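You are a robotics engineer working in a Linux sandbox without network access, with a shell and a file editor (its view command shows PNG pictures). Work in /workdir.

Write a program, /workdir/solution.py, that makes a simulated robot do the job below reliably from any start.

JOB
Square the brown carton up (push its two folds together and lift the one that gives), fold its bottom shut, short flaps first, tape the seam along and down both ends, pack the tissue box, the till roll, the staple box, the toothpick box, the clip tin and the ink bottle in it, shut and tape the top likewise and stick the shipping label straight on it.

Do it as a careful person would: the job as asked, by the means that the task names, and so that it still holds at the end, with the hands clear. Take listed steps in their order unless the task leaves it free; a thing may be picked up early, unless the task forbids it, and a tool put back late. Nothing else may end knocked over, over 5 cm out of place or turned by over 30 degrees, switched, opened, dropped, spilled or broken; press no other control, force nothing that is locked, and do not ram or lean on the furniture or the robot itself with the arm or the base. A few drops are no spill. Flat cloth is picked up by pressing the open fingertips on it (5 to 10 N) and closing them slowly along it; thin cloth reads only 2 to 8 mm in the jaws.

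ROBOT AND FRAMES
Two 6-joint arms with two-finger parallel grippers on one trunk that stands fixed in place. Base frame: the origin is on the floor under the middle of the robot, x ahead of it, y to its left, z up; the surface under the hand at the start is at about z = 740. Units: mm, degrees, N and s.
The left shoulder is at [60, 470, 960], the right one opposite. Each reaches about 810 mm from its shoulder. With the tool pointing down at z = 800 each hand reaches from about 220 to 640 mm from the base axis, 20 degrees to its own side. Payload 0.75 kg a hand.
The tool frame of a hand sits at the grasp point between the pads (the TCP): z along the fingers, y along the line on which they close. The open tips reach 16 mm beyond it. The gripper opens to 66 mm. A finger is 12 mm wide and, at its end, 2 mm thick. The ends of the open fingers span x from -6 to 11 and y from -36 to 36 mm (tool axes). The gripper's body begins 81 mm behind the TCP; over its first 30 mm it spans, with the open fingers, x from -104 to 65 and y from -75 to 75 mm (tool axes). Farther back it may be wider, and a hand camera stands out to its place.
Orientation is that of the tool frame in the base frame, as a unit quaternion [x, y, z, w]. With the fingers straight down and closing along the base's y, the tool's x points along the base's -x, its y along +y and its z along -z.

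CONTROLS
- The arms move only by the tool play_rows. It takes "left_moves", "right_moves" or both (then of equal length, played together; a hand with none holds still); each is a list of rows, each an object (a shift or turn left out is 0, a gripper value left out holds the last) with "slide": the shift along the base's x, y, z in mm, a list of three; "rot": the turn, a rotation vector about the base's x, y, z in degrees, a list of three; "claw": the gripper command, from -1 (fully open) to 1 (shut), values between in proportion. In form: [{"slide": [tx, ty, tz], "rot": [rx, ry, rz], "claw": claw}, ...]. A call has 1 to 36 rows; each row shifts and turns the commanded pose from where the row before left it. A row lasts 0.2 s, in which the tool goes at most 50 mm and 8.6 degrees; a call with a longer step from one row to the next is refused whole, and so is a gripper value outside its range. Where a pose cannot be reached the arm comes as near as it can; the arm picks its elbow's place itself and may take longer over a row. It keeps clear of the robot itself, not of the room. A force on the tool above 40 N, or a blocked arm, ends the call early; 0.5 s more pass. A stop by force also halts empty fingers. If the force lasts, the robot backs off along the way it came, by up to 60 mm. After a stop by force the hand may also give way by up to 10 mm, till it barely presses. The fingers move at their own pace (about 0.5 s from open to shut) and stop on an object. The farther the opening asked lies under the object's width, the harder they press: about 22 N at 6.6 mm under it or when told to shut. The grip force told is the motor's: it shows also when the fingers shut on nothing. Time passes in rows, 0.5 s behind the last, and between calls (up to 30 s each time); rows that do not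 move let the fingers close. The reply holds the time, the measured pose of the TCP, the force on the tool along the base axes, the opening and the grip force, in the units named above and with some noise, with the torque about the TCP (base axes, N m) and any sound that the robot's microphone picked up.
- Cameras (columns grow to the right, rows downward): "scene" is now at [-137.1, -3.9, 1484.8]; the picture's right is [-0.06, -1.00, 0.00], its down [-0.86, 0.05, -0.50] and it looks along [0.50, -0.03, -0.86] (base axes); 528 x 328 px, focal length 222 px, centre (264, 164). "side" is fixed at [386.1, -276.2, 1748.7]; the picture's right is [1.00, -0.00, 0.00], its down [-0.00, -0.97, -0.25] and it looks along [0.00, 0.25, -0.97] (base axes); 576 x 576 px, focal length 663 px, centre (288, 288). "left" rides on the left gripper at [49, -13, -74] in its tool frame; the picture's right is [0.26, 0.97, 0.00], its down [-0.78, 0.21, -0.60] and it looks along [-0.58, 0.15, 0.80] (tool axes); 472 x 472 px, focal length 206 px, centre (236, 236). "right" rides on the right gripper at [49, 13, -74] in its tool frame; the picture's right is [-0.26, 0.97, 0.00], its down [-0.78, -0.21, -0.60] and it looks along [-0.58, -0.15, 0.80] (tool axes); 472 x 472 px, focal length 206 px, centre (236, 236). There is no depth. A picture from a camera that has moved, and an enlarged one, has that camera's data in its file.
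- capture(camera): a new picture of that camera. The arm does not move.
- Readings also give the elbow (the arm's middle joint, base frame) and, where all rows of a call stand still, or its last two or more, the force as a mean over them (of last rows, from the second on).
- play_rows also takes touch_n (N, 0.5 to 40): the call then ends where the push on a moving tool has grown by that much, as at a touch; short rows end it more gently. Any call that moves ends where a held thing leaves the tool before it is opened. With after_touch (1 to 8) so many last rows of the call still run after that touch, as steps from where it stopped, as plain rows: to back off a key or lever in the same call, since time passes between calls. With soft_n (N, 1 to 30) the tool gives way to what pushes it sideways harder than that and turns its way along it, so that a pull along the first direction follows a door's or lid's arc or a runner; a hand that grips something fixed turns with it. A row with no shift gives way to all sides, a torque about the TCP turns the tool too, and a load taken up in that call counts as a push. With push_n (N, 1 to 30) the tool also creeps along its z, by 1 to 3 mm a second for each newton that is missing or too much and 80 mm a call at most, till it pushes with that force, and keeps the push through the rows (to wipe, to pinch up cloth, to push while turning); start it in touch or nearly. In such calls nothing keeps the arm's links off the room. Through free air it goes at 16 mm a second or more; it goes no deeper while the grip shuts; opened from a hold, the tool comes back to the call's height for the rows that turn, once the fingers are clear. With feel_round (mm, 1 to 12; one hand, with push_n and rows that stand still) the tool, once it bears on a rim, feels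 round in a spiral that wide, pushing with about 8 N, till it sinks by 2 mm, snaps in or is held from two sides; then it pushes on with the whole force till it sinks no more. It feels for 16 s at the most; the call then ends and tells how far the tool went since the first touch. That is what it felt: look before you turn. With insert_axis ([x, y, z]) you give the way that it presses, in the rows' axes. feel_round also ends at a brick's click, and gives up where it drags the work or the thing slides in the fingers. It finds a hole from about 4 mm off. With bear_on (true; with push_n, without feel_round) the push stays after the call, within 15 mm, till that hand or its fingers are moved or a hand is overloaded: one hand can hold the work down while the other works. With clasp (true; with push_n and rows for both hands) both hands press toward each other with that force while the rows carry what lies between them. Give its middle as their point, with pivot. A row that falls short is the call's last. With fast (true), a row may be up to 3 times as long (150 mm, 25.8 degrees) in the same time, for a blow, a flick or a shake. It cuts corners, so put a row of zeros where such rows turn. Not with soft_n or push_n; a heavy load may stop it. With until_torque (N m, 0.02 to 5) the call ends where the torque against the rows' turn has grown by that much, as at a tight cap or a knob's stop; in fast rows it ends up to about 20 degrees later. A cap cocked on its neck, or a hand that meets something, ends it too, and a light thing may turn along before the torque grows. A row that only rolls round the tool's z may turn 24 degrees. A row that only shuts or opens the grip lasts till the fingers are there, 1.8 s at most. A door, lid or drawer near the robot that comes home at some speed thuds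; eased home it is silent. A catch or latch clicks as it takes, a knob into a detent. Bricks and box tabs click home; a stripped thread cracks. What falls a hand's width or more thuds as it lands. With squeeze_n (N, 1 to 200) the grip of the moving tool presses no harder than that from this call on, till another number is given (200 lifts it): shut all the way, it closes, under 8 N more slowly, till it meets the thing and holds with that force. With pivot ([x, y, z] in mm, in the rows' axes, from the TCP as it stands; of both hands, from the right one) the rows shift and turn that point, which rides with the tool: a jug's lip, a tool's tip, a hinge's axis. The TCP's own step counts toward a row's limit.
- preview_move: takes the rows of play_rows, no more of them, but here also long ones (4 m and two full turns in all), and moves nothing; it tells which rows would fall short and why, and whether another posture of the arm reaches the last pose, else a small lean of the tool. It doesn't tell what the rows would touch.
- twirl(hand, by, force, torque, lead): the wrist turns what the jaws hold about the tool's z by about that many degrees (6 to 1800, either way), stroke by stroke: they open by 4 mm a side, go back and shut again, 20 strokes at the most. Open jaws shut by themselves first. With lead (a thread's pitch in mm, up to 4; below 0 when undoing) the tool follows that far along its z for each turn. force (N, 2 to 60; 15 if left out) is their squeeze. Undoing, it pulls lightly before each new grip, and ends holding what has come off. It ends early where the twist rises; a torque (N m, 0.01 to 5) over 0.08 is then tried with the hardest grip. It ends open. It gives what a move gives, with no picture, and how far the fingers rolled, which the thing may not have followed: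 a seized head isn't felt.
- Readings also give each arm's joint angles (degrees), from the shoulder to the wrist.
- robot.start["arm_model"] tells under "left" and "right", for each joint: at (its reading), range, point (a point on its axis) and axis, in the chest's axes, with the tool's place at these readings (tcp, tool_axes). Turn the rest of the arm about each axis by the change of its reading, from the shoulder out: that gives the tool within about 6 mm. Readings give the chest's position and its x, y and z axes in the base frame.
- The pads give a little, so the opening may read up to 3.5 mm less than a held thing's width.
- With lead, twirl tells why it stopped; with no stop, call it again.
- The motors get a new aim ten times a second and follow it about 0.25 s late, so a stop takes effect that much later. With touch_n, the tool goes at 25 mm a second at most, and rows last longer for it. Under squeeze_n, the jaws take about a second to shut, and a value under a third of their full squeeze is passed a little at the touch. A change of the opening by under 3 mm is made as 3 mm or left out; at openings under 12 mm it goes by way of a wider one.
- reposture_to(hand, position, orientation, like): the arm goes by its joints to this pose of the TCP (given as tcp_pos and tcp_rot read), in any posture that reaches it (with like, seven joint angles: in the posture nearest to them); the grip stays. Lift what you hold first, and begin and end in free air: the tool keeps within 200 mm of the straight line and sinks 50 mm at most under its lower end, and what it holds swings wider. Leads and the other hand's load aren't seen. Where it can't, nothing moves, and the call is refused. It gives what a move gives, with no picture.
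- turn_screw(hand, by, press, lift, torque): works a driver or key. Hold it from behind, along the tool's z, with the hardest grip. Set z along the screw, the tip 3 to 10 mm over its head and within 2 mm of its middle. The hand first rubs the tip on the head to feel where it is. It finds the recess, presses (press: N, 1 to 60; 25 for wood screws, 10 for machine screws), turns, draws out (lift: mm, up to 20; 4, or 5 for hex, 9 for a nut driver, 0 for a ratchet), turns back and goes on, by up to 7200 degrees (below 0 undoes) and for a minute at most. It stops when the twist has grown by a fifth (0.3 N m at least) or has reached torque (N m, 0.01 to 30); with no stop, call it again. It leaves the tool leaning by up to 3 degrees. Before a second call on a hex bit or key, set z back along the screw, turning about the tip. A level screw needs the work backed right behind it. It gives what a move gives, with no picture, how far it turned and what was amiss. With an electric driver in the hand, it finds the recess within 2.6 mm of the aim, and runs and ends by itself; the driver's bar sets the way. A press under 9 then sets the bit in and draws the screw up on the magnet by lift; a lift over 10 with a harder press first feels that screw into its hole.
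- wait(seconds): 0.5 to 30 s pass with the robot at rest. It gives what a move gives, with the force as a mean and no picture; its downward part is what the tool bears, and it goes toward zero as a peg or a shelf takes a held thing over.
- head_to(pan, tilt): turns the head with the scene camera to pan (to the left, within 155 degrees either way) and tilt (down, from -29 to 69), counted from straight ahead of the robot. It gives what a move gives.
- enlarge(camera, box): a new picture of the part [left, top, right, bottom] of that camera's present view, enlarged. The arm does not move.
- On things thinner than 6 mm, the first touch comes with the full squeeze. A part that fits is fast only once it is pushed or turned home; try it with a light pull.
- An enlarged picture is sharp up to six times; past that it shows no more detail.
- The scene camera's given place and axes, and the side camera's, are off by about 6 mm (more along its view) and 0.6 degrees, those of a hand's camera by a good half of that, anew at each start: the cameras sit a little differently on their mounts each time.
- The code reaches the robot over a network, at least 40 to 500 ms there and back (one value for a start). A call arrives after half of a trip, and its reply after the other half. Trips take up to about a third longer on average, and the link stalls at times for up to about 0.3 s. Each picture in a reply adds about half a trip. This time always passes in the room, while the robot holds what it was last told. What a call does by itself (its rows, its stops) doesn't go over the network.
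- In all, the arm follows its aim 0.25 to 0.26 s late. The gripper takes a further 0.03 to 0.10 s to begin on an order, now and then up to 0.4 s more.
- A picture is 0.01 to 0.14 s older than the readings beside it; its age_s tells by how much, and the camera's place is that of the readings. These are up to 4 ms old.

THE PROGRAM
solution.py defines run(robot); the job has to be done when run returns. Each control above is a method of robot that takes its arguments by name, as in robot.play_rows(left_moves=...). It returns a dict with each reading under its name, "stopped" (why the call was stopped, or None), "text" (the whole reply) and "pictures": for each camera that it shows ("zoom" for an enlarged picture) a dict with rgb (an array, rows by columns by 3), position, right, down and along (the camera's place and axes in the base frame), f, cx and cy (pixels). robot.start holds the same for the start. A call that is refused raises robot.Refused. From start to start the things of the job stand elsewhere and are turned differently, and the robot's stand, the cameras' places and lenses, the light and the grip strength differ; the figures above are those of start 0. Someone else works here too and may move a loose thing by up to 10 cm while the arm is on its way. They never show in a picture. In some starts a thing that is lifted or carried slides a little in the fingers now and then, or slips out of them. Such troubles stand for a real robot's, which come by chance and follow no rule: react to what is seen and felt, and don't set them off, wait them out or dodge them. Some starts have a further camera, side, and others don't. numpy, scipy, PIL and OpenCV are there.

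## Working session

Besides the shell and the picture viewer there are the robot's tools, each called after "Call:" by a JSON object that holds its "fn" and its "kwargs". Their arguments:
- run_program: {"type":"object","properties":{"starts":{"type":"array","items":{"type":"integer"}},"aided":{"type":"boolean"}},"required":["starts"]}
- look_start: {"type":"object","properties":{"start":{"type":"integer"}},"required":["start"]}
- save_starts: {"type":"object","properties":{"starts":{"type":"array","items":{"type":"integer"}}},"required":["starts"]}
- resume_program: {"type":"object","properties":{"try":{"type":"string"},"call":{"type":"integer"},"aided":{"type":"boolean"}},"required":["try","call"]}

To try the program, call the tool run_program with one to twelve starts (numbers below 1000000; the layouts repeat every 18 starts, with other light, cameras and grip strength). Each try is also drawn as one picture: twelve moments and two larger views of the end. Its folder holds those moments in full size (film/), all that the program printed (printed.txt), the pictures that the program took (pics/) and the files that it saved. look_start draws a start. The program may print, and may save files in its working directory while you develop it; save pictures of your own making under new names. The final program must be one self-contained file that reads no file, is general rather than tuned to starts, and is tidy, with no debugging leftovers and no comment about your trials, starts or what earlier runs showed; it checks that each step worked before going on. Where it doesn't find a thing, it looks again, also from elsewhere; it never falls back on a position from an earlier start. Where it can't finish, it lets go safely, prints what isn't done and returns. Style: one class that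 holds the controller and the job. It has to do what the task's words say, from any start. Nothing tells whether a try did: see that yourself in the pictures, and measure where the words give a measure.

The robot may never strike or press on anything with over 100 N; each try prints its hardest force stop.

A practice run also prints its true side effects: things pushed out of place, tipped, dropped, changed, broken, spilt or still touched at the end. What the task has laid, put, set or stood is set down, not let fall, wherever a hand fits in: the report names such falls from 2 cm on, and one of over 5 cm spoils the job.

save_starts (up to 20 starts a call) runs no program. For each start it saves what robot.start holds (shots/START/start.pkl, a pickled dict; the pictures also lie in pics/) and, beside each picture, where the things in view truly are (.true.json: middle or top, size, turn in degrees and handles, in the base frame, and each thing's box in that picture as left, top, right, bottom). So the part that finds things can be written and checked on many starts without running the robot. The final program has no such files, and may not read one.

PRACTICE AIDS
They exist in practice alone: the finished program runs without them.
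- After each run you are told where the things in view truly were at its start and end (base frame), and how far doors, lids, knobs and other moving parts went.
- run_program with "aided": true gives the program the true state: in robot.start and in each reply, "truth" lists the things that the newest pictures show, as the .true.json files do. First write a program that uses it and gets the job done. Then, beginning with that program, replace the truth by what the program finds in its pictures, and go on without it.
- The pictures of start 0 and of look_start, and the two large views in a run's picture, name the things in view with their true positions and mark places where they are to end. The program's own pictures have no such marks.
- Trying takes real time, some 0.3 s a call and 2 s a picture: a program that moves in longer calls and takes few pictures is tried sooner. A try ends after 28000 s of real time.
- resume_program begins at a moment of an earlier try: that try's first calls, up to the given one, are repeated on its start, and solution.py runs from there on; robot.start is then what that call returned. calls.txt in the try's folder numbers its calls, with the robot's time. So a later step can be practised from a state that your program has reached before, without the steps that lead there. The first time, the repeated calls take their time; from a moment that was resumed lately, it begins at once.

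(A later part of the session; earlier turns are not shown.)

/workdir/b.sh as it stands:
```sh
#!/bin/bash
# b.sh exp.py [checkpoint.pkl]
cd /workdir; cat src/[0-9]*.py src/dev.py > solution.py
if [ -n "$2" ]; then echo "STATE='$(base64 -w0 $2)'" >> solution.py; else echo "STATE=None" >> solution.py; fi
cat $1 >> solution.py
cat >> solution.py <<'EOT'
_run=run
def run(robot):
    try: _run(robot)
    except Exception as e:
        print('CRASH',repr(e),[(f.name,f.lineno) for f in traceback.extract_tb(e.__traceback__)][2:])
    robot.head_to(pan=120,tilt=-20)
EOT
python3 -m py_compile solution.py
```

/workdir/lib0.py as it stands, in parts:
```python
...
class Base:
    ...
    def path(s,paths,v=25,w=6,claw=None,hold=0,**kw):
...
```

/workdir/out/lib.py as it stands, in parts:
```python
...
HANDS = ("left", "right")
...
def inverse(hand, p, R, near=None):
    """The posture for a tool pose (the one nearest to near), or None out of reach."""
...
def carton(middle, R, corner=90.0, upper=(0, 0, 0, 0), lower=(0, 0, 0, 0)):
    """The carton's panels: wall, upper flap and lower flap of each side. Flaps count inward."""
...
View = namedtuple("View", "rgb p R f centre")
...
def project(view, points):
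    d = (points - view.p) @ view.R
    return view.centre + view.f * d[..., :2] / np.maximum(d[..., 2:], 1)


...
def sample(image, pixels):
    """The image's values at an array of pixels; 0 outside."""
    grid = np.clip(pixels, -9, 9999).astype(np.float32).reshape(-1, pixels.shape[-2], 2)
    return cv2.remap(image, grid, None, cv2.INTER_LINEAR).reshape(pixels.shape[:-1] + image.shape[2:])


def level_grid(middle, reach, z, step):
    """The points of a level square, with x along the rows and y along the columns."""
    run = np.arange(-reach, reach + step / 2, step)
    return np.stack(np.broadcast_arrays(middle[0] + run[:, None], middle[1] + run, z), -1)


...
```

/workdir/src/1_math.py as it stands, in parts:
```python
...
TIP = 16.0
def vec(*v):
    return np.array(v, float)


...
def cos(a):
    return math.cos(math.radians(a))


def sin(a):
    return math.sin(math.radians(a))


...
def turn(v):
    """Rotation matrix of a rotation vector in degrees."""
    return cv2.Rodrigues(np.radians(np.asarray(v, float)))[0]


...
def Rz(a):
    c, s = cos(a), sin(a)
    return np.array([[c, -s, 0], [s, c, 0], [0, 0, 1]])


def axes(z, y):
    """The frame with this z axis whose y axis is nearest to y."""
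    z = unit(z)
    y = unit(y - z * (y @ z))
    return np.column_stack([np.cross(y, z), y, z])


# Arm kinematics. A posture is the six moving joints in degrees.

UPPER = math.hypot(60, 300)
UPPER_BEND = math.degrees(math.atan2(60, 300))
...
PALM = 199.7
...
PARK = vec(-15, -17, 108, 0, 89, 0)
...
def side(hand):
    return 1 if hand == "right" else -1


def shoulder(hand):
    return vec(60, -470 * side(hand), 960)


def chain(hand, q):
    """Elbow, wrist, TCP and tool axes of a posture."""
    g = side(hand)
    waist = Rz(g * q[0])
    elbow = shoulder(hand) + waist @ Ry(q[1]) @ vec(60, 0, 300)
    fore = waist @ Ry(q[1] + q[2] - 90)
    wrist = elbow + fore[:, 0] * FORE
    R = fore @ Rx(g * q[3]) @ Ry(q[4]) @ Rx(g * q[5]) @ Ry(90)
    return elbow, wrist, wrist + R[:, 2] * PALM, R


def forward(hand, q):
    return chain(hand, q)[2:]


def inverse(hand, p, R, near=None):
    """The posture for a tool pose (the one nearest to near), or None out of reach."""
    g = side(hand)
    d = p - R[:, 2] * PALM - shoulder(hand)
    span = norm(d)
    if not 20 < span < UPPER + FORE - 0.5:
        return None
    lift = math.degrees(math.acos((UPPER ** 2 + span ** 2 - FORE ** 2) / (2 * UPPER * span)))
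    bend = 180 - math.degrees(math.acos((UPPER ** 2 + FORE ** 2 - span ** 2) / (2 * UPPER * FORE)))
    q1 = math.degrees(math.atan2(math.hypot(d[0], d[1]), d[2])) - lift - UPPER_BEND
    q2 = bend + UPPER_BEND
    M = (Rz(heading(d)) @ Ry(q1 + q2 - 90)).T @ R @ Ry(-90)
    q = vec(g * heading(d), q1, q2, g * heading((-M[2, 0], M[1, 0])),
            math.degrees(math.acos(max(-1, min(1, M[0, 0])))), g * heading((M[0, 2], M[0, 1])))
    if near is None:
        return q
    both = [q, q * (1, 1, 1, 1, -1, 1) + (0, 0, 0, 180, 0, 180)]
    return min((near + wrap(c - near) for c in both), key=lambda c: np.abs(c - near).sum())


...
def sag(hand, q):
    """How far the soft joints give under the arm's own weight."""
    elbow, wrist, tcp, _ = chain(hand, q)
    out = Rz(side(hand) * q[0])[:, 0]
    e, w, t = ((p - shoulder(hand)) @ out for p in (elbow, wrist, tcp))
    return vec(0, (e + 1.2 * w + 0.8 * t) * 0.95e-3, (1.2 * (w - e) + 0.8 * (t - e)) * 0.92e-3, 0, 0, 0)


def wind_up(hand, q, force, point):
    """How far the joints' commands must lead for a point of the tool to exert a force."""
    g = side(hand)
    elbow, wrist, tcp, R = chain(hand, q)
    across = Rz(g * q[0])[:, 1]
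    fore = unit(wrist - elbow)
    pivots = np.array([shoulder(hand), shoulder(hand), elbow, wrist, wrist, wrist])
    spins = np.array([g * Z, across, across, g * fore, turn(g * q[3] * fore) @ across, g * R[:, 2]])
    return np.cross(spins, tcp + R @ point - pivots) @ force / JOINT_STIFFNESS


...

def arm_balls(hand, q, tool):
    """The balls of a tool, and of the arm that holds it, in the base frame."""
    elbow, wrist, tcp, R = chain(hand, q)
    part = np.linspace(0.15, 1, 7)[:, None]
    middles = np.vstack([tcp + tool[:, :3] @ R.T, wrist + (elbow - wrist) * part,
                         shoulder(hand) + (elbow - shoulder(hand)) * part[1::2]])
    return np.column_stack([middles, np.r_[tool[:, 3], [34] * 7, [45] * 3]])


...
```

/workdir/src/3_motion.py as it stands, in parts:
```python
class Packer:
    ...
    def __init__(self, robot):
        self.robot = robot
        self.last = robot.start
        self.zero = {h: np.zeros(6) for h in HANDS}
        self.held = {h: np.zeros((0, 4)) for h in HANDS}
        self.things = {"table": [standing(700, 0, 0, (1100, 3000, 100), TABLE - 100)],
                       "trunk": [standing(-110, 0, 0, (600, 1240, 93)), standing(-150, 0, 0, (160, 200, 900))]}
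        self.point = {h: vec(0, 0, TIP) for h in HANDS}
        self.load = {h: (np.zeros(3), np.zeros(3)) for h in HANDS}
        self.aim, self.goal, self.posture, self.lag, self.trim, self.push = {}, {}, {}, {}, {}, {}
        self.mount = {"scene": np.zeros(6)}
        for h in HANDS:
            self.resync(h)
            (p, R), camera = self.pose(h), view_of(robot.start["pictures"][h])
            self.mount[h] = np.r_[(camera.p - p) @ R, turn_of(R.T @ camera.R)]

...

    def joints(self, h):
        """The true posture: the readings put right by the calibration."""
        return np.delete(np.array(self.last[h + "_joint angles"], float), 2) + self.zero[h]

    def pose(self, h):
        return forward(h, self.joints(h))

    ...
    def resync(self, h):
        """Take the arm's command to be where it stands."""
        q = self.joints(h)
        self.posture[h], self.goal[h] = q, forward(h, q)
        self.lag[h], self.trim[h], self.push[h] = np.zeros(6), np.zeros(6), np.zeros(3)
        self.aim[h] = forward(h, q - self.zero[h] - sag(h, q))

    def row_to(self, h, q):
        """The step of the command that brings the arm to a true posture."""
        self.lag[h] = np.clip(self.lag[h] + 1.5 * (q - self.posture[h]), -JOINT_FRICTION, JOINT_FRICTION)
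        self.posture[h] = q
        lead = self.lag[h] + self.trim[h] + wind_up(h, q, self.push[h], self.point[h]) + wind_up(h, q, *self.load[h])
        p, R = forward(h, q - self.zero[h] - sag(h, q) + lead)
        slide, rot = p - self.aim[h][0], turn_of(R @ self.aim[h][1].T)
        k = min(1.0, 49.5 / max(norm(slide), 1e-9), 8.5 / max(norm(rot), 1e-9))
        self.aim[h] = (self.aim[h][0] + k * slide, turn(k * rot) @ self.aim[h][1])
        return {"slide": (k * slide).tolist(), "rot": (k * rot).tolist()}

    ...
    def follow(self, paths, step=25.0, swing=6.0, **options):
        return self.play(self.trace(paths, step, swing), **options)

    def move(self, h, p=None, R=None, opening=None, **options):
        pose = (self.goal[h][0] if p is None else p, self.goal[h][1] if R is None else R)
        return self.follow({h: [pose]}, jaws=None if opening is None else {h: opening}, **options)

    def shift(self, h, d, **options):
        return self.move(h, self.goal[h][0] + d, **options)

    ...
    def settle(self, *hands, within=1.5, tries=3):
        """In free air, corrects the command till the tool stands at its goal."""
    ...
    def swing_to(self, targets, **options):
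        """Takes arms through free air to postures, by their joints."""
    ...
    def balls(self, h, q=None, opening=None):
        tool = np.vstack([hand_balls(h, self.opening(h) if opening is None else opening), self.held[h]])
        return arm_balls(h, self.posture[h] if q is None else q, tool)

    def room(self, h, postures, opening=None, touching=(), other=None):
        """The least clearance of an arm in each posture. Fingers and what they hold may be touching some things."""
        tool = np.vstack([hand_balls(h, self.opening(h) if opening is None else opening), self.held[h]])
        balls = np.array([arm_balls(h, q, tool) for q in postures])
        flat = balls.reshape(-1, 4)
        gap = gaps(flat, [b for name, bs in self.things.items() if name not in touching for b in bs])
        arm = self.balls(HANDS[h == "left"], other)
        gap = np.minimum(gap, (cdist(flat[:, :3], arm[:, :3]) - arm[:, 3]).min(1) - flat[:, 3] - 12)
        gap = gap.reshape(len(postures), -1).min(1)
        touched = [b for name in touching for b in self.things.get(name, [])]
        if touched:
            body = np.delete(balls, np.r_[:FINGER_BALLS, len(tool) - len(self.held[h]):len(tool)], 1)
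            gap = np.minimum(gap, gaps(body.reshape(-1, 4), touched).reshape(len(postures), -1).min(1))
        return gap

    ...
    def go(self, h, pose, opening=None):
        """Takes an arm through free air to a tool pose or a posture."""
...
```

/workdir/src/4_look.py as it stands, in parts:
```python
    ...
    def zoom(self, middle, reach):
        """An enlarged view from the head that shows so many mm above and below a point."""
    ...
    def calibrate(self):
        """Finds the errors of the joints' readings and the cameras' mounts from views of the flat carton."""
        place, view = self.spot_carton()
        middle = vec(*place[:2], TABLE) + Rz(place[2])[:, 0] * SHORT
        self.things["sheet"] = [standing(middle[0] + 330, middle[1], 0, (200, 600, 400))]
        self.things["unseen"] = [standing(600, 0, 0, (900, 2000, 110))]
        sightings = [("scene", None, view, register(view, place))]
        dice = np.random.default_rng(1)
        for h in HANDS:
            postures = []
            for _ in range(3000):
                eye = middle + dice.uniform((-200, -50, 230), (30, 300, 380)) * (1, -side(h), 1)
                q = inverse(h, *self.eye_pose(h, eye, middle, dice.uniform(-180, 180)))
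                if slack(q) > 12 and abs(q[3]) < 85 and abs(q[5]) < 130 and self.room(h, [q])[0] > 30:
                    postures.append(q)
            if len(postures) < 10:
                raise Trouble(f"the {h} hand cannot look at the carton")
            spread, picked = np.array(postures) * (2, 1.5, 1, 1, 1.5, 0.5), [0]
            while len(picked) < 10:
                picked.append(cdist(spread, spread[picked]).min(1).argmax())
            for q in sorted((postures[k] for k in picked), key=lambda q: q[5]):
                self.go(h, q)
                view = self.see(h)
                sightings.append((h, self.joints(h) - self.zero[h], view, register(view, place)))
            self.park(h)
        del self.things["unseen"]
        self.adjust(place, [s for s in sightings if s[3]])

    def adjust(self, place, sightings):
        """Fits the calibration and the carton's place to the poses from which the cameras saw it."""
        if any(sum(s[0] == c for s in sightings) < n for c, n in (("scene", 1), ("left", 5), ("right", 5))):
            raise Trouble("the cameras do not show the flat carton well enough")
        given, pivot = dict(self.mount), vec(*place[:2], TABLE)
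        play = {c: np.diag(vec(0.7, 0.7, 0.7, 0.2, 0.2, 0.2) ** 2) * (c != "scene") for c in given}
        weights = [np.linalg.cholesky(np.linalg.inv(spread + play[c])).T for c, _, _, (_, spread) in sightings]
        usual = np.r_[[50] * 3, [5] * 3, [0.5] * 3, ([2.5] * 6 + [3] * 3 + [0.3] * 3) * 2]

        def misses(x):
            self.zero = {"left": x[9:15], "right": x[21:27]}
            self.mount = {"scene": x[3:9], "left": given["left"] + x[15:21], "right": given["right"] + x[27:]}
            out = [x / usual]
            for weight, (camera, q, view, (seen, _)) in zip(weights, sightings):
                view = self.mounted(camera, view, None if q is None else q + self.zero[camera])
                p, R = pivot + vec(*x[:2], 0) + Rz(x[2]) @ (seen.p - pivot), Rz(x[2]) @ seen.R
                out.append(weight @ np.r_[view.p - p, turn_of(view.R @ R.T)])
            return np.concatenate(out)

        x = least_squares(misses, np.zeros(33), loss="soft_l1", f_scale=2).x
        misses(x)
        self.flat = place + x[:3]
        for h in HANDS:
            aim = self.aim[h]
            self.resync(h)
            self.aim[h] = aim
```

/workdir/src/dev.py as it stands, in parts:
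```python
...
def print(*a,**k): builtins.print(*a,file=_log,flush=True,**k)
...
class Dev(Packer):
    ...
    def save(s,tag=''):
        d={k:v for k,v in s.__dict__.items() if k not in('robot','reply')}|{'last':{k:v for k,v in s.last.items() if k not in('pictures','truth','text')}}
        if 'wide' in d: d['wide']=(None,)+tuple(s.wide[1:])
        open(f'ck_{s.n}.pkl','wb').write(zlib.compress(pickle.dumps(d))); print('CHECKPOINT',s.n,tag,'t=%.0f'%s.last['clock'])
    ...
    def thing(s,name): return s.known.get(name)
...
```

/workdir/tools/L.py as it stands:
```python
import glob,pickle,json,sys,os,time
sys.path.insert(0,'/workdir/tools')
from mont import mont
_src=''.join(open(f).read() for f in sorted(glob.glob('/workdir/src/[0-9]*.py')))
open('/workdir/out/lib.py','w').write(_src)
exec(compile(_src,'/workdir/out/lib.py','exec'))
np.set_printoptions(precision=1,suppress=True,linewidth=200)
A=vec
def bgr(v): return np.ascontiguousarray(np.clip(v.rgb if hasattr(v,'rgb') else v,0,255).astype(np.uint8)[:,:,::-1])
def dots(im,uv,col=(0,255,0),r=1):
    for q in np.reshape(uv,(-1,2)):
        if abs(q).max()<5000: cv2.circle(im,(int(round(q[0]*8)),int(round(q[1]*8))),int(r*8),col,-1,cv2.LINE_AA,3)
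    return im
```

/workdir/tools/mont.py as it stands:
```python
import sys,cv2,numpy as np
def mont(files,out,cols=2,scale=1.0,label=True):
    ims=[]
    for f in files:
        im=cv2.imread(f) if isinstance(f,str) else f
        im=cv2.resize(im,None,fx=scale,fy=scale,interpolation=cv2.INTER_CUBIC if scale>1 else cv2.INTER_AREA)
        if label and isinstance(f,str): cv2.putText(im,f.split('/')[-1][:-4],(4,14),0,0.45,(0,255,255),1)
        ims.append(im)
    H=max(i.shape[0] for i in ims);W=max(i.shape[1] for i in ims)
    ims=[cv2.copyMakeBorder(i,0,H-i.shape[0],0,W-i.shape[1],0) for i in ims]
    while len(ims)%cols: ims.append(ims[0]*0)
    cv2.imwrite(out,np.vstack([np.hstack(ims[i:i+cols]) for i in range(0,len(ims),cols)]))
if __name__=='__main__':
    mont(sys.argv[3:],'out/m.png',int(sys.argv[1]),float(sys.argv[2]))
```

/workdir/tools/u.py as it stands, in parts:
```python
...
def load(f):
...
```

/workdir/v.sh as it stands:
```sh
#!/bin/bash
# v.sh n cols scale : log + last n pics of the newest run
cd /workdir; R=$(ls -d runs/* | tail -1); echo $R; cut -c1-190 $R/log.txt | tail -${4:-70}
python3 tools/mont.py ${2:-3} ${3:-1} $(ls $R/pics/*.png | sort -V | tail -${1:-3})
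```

```bash
cd /workdir && python3 - <<'E'
exec(open('/workdir/tools/L.py').read())
import zlib
np.set_printoptions(precision=3)
for r in ('9','5','0'):
  d=pickle.loads(zlib.decompress(open(glob.glob(f'runs/051_start{r}/ck_*')[0],'rb').read()))['last']
  for h in HANDS:
    print(d[h+'_tcp_pos'],d[h+'_tcp_rot'],d[h+'_joint angles'], inverse(h,A(*d[h+'_tcp_pos']),Rotation.from_quat(d[h+'_tcp_rot']).as_matrix())-np.delete(d[h+'_joint angles'],2))
  print(d['chest position'],d['chest axes'])
for s in range(18):
    d=pickle.load(open(f'shots/{s}/start.pkl','rb')); print(d['chest position'],end='')
E
python3 tools/mont.py 3 1 runs/017_start0/pics/0{09,17,22}_zoom.png
```

```text
[320.4, 538.2, 1059.9] [-0.129, 0.992, -0.004, 0.001] [-15.1, -17.0, 0.0, 107.9, 0.5, 89.1, -0.3] [ 0.075 -0.12   0.132 -0.031 -0.065  0.086]
[319.0, -540.0, 1055.6] [0.131, 0.991, -0.002, -0.005] [-14.9, -16.8, 0.0, 108.5, -0.3, 88.9, 0.2] [-0.    -0.079  0.138 -0.001 -0.12  -0.032]
[-0.1, -0.0, 960.0] [[1.0, 0.0, 0.0], [0.0, 1.0, 0.0], [0.0, 0.0, 1.0]]
[318.7, 540.5, 1058.7] [-0.131, 0.991, 0.004, -0.002] [-14.9, -17.1, 0.0, 108.2, -0.5, 89.1, 0.2] [ 0.017 -0.068  0.104  0.016 -0.068 -0.014]
[319.7, -540.8, 1058.7] [0.13, 0.992, -0.001, -0.004] [-15.2, -16.7, 0.0, 107.9, -0.1, 89.3, -0.3] [ 0.08  -0.092  0.067 -0.075 -0.036  0.115]
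[0.1, 0.2, 959.9] [[1.0, 0.0, 0.0], [0.0, 1.0, 0.0], [0.0, 0.0, 1.0]]
[320.3, 539.4, 1059.4] [-0.132, 0.991, -0.001, 0.003] [-15.1, -17.2, 0.0, 108.1, 0.2, 88.7, 0.0] [ 0.054 -0.057  0.15  -0.042 -0.019  0.125]
[337.0, -542.0, 1064.4] [0.147, 0.989, -0.02, 0.007] [-13.0, -14.4, 0.0, 104.7, -2.2, 88.8, 3.9] [-0.021 -0.155  0.147 -0.021 -0.074  0.018]
[0.1, -0.0, 959.9] [[1.0, 0.0, 0.0], [0.0, 1.0, 0.0], [0.0, 0.0, 1.0]]
[0.1, -0.0, 959.9][-0.0, -0.1, 960.0][-0.1, 0.0, 959.9][0.0, 0.1, 960.1][-0.1, 0.0, 960.0][0.1, 0.2, 959.9][0.1, 0.1, 960.0][-0.1, -0.2, 959.9][0.2, 0.1, 959.8][-0.1, -0.0, 960.0][0.0, 0.0, 959.9][-0.0, 0.0, 960.2][0.1, -0.0, 960.1][-0.0, -0.1, 960.1][-0.1, 0.1, 959.9][0.1, 0.0, 960.0][0.1, 0.1, 960.0][-0.0, -0.2, 960.1]
```

View /workdir/out/m.png

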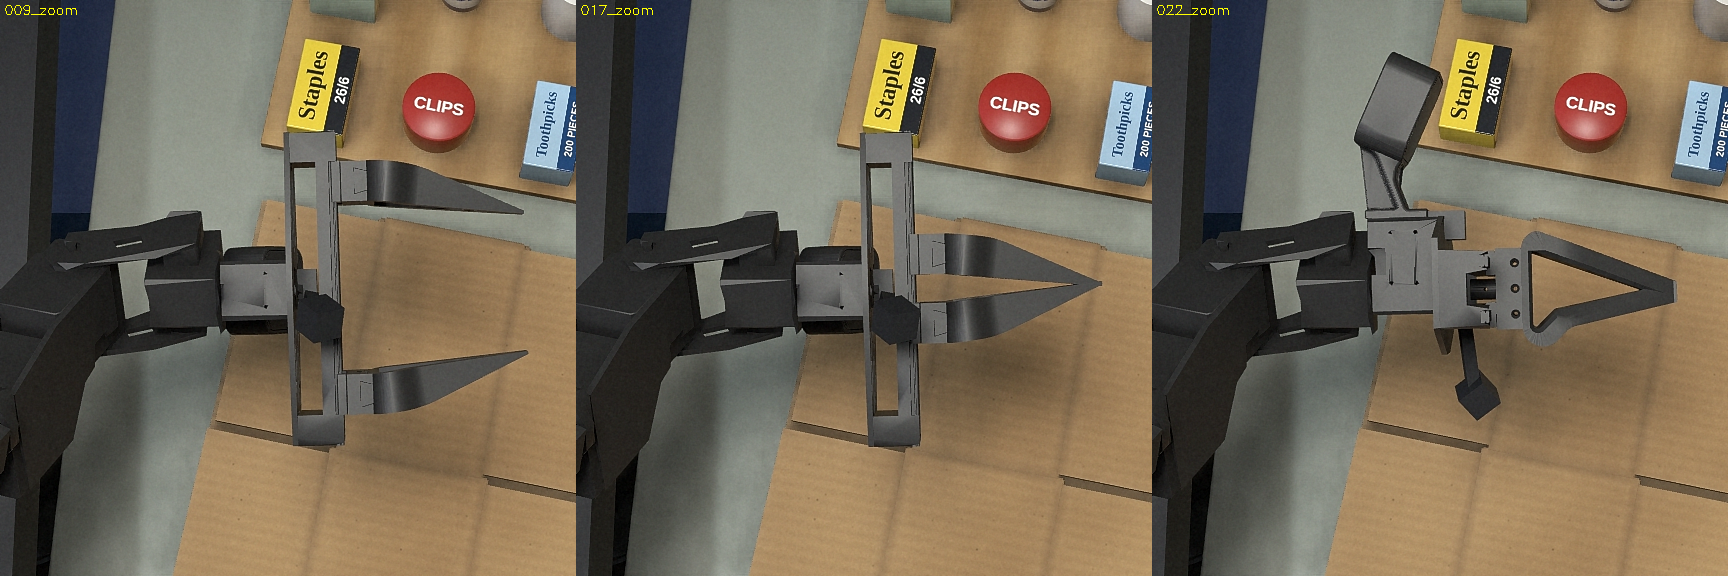

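```bash
cd /workdir && python3 - <<'E'
import re
s=open('src/1_math.py').read()
s=s.replace('''def chain(hand, q):
    """Elbow, wrist, TCP and tool axes of a posture."""
    g = side(hand)
    waist = Rz(g * q[0])''','''def chain(hand, q, foot=np.eye(3)):
    """Elbow, wrist, TCP and tool axes of a posture; foot is the tilt of the arm's mount."""
    g = side(hand)
    waist = foot @ Rz(g * q[0])''')
s=s.replace('''def forward(hand, q):
    return chain(hand, q)[2:]


''','')
s=s.replace("def inverse(hand, p, R, near=None):","def inverse(hand, p, R, near=None, foot=np.eye(3)):")
s=s.replace("    d = p - R[:, 2] * PALM - shoulder(hand)\n","    d, R = (p - R[:, 2] * PALM - shoulder(hand)) @ foot, foot.T @ R\n")
s=s.replace("def arm_balls(hand, q, tool):","def arm_balls(hand, q, foot, tool):").replace("""    elbow, wrist, tcp, R = chain(hand, q)
    part""","""    elbow, wrist, tcp, R = chain(hand, q, foot)
    part""")
s=s.replace('''

# Arm kinematics''','''

def leaning(toward, tilt, y):
    """Tool axes that point down and, by the tilt, along a level direction."""
    return axes(toward * sin(tilt) - Z * cos(tilt), y)


def tip_at(p, R, point=(0, 0, TIP)):
    """The tool pose that has a point of the tool at p."""
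    return p - R @ point, R


def moved(pose, by):
    return pose[0] + by, pose[1]


def backed(pose, by):
    return moved(pose, -by * pose[1][:, 2])


# Arm kinematics''')
open('src/1_math.py','w').write(s)
for f in ('src/3_motion.py','src/4_look.py'):
    s=open(f).read()
    s=s.replace("forward(h, q - self.zero[h] - sag(h, q))","chain(h, q - self.zero[h] - sag(h, q))[2:]").replace("forward(h, q - self.zero[h] - sag(h, q) + lead)","chain(h, q - self.zero[h] - sag(h, q) + lead)[2:]")
    s=re.sub(r'(?<![\w.])(forward|inverse)\(',r'self.\1(',s)
    s=s.replace("else q, tool)","else q, self.foot[h], tool)").replace("arm_balls(h, q, tool)","arm_balls(h, q, self.foot[h], tool)")
    s=s.replace('''        self.held =''','''        self.foot = {h: np.eye(3) for h in HANDS}
        self.held =''',1)
    s=s.replace('''    def joints(self, h):
        """The true posture: the readings put right by the calibration."""
        return np.delete(np.array(self.last[h + "_joint angles"], float), 2) + self.zero[h]
''','''    def forward(self, h, q):
        return chain(h, q, self.foot[h])[2:]

    def inverse(self, h, p, R, near=None):
        return inverse(h, p, R, near, self.foot[h])

    def joints(self, h):
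        """The true posture: the readings put right by the calibration."""
        coarse = np.delete(vec(*self.last[h + "_joint angles"]), 2)
        R = Rotation.from_quat(self.last[h + "_tcp_rot"]).as_matrix()
        fine = inverse(h, vec(*self.last[h + "_tcp_pos"]), R, coarse)
        return (coarse if fine is None or np.abs(fine - coarse).max() > 2 else fine) + self.zero[h]
''')
    s=s.replace("([2.5] * 6 + [3] * 3 + [0.3] * 3) * 2]","([1.2, 1, 1, 2.5, 2, 2.5] + [3] * 3 + [0.3] * 5) * 2]")
    s=s.replace('''            self.zero = {"left": x[9:15], "right": x[21:27]}
            self.mount = {"scene": x[3:9], "left": given["left"] + x[15:21], "right": given["right"] + x[27:]}
''','''            self.mount["scene"] = x[3:9]
            for h, own in zip(HANDS, x[9:].reshape(2, -1)):
                self.zero[h], self.mount[h] = own[:6], given[h] + own[6:12]
                self.foot[h] = turn([own[12] + 0.45 * side(h), own[13] + 0.2, 0])
''').replace("np.zeros(33)","np.zeros(37)")
    s=s.replace("abs(q[5]) < 130 and","abs(q[5]) < 130 and q[2] < 140 and")
    open(f,'w').write(s)
s=open('src/dev.py').read()
s+='''    def true_survey(s):
        for P in (A(490,s.flat[1]+310,770),A(440,s.flat[1]-390,770)): s.zoom(P,220)
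        for n,t in s.known.items():
            if 'size' in t and 'centre' in t and 'carton' not in n: s.things[n]=[(Rz(t['yaw']),A(*t['centre']),A(*t['size'])/2)]
        t=s.known['red tape gun']; G,C=A(*t['centre']),Rz(t['yaw']); s.gun=A(*G[:2],t['yaw'])
        s.things['gun']=[(C,G+C@A(-93,-17,0),A(65,11,20)),(C,G+C@A(125,-35,0),A(30,28,29))]+[(C@Rz(a),G+C@A(43,7.5,0),A(53,22,29)) for a in(0,45,90,135)]
'''
open('src/dev.py','w').write(s)
E
cat > e.py <<'E'
def run(robot):
    b=Dev(robot)
    b.swing_to({h:PARK for h in HANDS})
    b.calibrate(); b.true_survey(); b.save()
    def frame():
        b.zoom(A(*b.flat[:2],740),60); t=b.thing('brown carton'); return A(*t['centre'][:2],740),Rz(t['yaw'])
    pt=A(-6,0,16); b.point={h:pt for h in HANDS}
    for tl in (21,27):
        O,C=frame(); u,v=C[:,0],C[:,1]; W=lambda *a:O+C@A(*a)
        at=lambda h:C.T@(b.pose(h)[0]+b.pose(h)[1]@pt-O)
        RL=leaning(u,tl,v); RR=leaning(-u,23,-v)
        L=lambda *a:tip_at(W(*a),RL,pt); Rr=lambda *a:tip_at(W(*a),RR,pt)
        b.go('left',L(-114,0,70),20); b.go('right',Rr(274,0,70),20)
        b.follow({'left':[L(-114,0,16)],'right':[Rr(274,0,16)]},step=15); b.settle(*HANDS)
        b.follow({'left':[L(-114,0,0)],'right':[Rr(274,0,-1)]},step=4,hold=1); print('touch',at('left'),at('right'))
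        z0=at('right')[2]-11.5*sin(23); zl=at('left')[2]
        for z in (6,7.5,9,10.5,12):
            b.move('right',*Rr(272,0,z0+z)); b.settle('right',within=.7)
            b.move('right',*Rr(255,0,z0+z),step=4); zr=at('right')[2]-z0
            b.push={'left':u*5-Z*4,'right':-u*5}
            b.follow({'left':[L(-114,0,zl)],'right':[b.goal['right']]},hold=1); zr2=at('right')[2]-z0
            b.shift('right',Z*15,step=4); o=[]
            for F in (5,8,11,14):
                b.push={'left':u*F-Z*4,'right':-u*F}
                b.follow({h:[b.goal[h]] for h in HANDS},hold=1); a=b.thing('brown carton left wall')['now']; o.append(int(a))
                if a>4: break
            print(f'tilt {tl} z={z} got {zr:.1f} {zr2:.1f}',o,at('left'),at('right'))
            b.shift('right',-Z*15,step=7)
            b.push={'left':-Z*3,'right':u*0}; b.follow({'left':[b.goal['left']],'right':[Rr(272,0,z0+z)]},step=8)
        b.push['left']=Z*0; b.follow({'left':[L(-120,0,70)],'right':[Rr(274,0,70)]})
E
./b.sh e.py
```

```text
(no output)
```

Call:
{"fn": "run_program", "kwargs": {"starts": [9], "aided": true}}

```text
start 9: the program ran to its end; ended at 287 s after 185 calls; force stops 0; side effects: none; picture: runs/052_start9/film.png
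truly, at the start (base frame, mm): tissue box middle [557.0, 157.0, 768.0], turned -172.0 degrees; brown carton inside top [406.0, -89.0, 823.0], turned -72.0 degrees; till roll middle [536.0, 312.0, 776.0], turned 98.0 degrees; staple box middle [653.0, 170.0, 761.0], turned -172.0 degrees; toothpick box middle [632.0, 325.0, 763.0], turned -172.0 degrees; clip tin middle [642.0, 247.0, 762.0], turned 98.0 degrees; ink bottle middle [546.0, 234.0, 779.0], turned 98.0 degrees; shipping label middle [432.0, 219.0, 823.0], turned 98.0 degrees; brown carton left bottom flap middle [357.0, -79.0, 748.0], turned to 0.0 degrees (shut 90.0, open 0.0); brown carton front bottom flap middle [362.0, -104.0, 742.0], turned to 0.0 degrees (shut 90.0, open 0.0); brown carton left wall middle [440.0, -51.0, 748.0], turned to 2.0 degrees (shut 90.0, open 0.0); brown carton back bottom flap middle [412.0, -256.0, 751.0], turned to 0.0 degrees (shut 90.0, open 0.0); brown carton back wall middle [499.0, -227.0, 751.0], turned to 178.0 degrees (shut 90.0, open 0.0); brown carton left top flap middle [523.0, -24.0, 748.0], turned to 0.0 degrees (shut 90.0, open 0.0); brown carton front top flap middle [535.0, -46.0, 742.0], turned to 0.0 degrees (shut 90.0, open 0.0); brown carton back top flap middle [585.0, -198.0, 751.0], turned to 0.0 degrees (shut 90.0, open 0.0)
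truly, at the end (base frame, mm): brown carton middle [416.0, -73.0, 742.0], turned -74.0 degrees; tissue box middle [557.0, 157.0, 768.0], turned -172.0 degrees; brown carton inside top [373.0, -85.0, 823.0], turned -74.0 degrees; till roll middle [536.0, 312.0, 776.0], turned 98.0 degrees; staple box middle [653.0, 170.0, 761.0], turned -172.0 degrees; toothpick box middle [632.0, 325.0, 763.0], turned -172.0 degrees; clip tin middle [642.0, 247.0, 762.0], turned 98.0 degrees; ink bottle middle [546.0, 234.0, 779.0], turned 98.0 degrees; shipping label middle [432.0, 219.0, 823.0], turned 98.0 degrees; brown carton left wall middle [409.0, -49.0, 748.0], turned to 2.0 degrees (shut 90.0, open 0.0); brown carton right wall middle [466.0, -251.0, 745.0], turned to 2.0 degrees (shut 90.0, open 0.0); brown carton right top flap middle [550.0, -227.0, 745.0], turned to -0.0 degrees (shut 90.0, open 0.0); brown carton left top flap middle [493.0, -25.0, 748.0], turned to 0.0 degrees (shut 90.0, open 0.0); brown carton back wall middle [459.0, -227.0, 751.0], turned to 178.0 degrees (shut 90.0, open 0.0); brown carton back top flap middle [547.0, -202.0, 751.0], turned to 0.0 degrees (shut 90.0, open 0.0); label feeder middle [407.0, 216.0, 785.0], turned 98.0 degrees
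truly, parts that move: brown carton left bottom flap turns from 90 (shut) to 0 (open) degrees: 0 at the start, 0 to 0 on the way, 0 at the end; brown carton front bottom flap turns from 90 (shut) to 0 (open) degrees: 0 at the start, 0 to 0.3 on the way, 0.3 at the end; brown carton left wall turns from 90 (shut) to 0 (open) degrees: 2 at the start, 2 to 8.3 on the way, 2 at the end; brown carton back bottom flap turns from 90 (shut) to 0 (open) degrees: 0 at the start, 0 to 0 on the way, 0 at the end; brown carton back wall turns from 90 (shut) to 0 (open) degrees: 178 at the start, 171.7 to 178 on the way, 178 at the end; brown carton left top flap turns from 90 (shut) to 0 (open) degrees: 0 at the start, 0 to 0 on the way, 0 at the end; brown carton front top flap turns from 90 (shut) to 0 (open) degrees: 0 at the start, 0 to 0.2 on the way, 0.2 at the end; brown carton back top flap turns from 90 (shut) to 0 (open) degrees: 0 at the start, 0 to 0 on the way, 0 at the end
```

```bash
cd /workdir && ./v.sh 3 3 1
```

```text
runs/052_start9
views 21 flat [448.1 -75.9 -71.6] zero {'left': array([-0.4, -0.3,  1. ,  0.4, -0.4,  2.2]), 'right': array([-0.7,  0.2,  0.4,  1.5, -1. ,  1.1])} scene [ 2.   1.5  4.1 -0.9  0.2  0.5]
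CHECKPOINT 48  t=103
touch [-113.2   -0.2    7.5] [275.7   2.4   3.3]
tilt 21 z=6 got 5.3 7.2 [2, 2, 6] [-113.8   -0.6    7.7] [247.8  -2.   20.9]
tilt 21 z=7.5 got 4.7 5.0 [2, 2, 2, 2] [-114.5   -1.1    7.7] [247.5  -3.4  18.7]
tilt 21 z=9 got 5.2 5.2 [2, 2, 2, 2] [-114.8   -1.1    7.6] [246.8  -2.1  21. ]
tilt 21 z=10.5 got 10.8 11.8 [2, 2, 2, 2] [-97.  -17.3  15.1] [189.4  -6.8  30.5]
tilt 21 z=12 got 9.2 9.5 [2, 2, 8] [-113.6   -3.2    7.9] [247.9  -0.8  25.3]
touch [-113.     0.8    8.9] [273.3   2.8   3.4]
tilt 27 z=6 got 6.5 7.7 [2, 3, 7] [-113.4    0.4    9.2] [247.9  -0.9  21.3]
tilt 27 z=7.5 got 5.4 5.8 [2, 2, 6] [-113.4   -1.6    8.9] [248.2  -1.1  20.4]
tilt 27 z=9 got 6.6 7.1 [2, 4] [-113.8   -2.     9. ] [248.2  -0.1  22. ]
tilt 27 z=10.5 got 7.2 6.4 [2, 6] [-113.8   -2.4    9.1] [247.8  -2.5  21.2]
tilt 27 z=12 got 13.4 16.1 [2, 2, 2, 2] [-98.3 -16.   15.4] [191.1  -3.1  34. ]
```

```bash
cd /workdir
cat > /tmp/t.py <<'E'
exec(open('/workdir/tools/L.py').read())
ims=[]
for f in sorted(glob.glob('runs/05[01]_*/d_*_goods.pkl')):
    d=pickle.load(open(f,'rb')); v=View(d['view'][0].astype(np.float32),*d['view'][1:]); K=d['known']; ims.append(bgr(v)[20:300,40:480])
    fl=pickle.load(open(glob.glob(os.path.dirname(f)+'/*flat.pkl')[0],'rb')); w=View(fl['view'][0].astype(np.float32),*fl['view'][1:])
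    card=np.median(sample(w.rgb,project(w,level_grid(fl['flat'],60,750,10))),(0,1)); tb=np.median(sample(w.rgb,project(w,level_grid(A(*fl['flat'][:2],0)+Rz(fl['flat'][2])@A(80,160,0),15,740,3))),(0,1))
    o=f'{f[5:16]} card{card.round().astype(int)} tb{tb.round().astype(int)}'
    for n in ('tissue box','staple box','toothpick box','clip tin','till roll','ink bottle','shipping label'):
        t=K[n]; z=t['foot_top_z'][1]; c=A(*t['centre'])
        if n=='ink bottle': c=c-X*12; z-=22
        if n=='till roll': c=c-X*14
        o+=f" {n[:3]}{np.median(sample(v.rgb,project(v,level_grid(c,3 if n in('ink bottle','till roll') else 14,z,1))),(0,1)).round().astype(int)}"
    print(o)
mont(ims,'out/m.png',4)
E
python3 /tmp/t.py
```

```text
050_start13 card[131 103  73] tb[109 110  99] tis[134 153 137] sta[128 113  42] too[ 98 116 133] cli[106  37  32] til[170 168 163] ink[41 46 88] shi[198 195 189]
051_start0/ card[148 120  84] tb[141 144 132] tis[120 155 132] sta[144 132  59] too[116 136 159] cli[146  52  45] til[198 194 186] ink[30 38 88] shi[188 185 178]
051_start11 card[132 107  79] tb[ 96 100  92] tis[122 152 136] sta[133 121  51] too[ 95 116 137] cli[112  43  40] til[161 163 162] ink[22 31 80] shi[189 191 192]
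051_start16 card[111  89  64] tb[80 80 72] tis[130 151 139] sta[105  93  51] too[ 89 107 132] cli[97 36 31] til[116 104  94] ink[51 57 89] shi[188 188 188]
051_start3/ card[177 146 108] tb[173 178 169] tis[188 209 196] sta[183 164  63] too[163 186 215] cli[160  59  55] til[246 243 242] ink[29 36 88] shi[242 240 238]
051_start4/ card[172 135  95] tb[165 164 149] tis[154 187 161] sta[175 159  72] too[141 163 186] cli[169  59  50] til[230 219 209] ink[27 35 88] shi[217 208 200]
051_start5/ card[126  97  66] tb[106 105  91] tis[139 165 141] sta[153 138  51] too[107 121 137] cli[126  46  39] til[179 169 157] ink[28 33 77] shi[209 202 193]
051_start9/ card[155 124  87] tb[130 130 119] tis[127 161 137] sta[130 116  55] too[ 87 106 126] cli[124  42  36] til[178 171 165] ink[28 36 85] shi[211 205 200]
```

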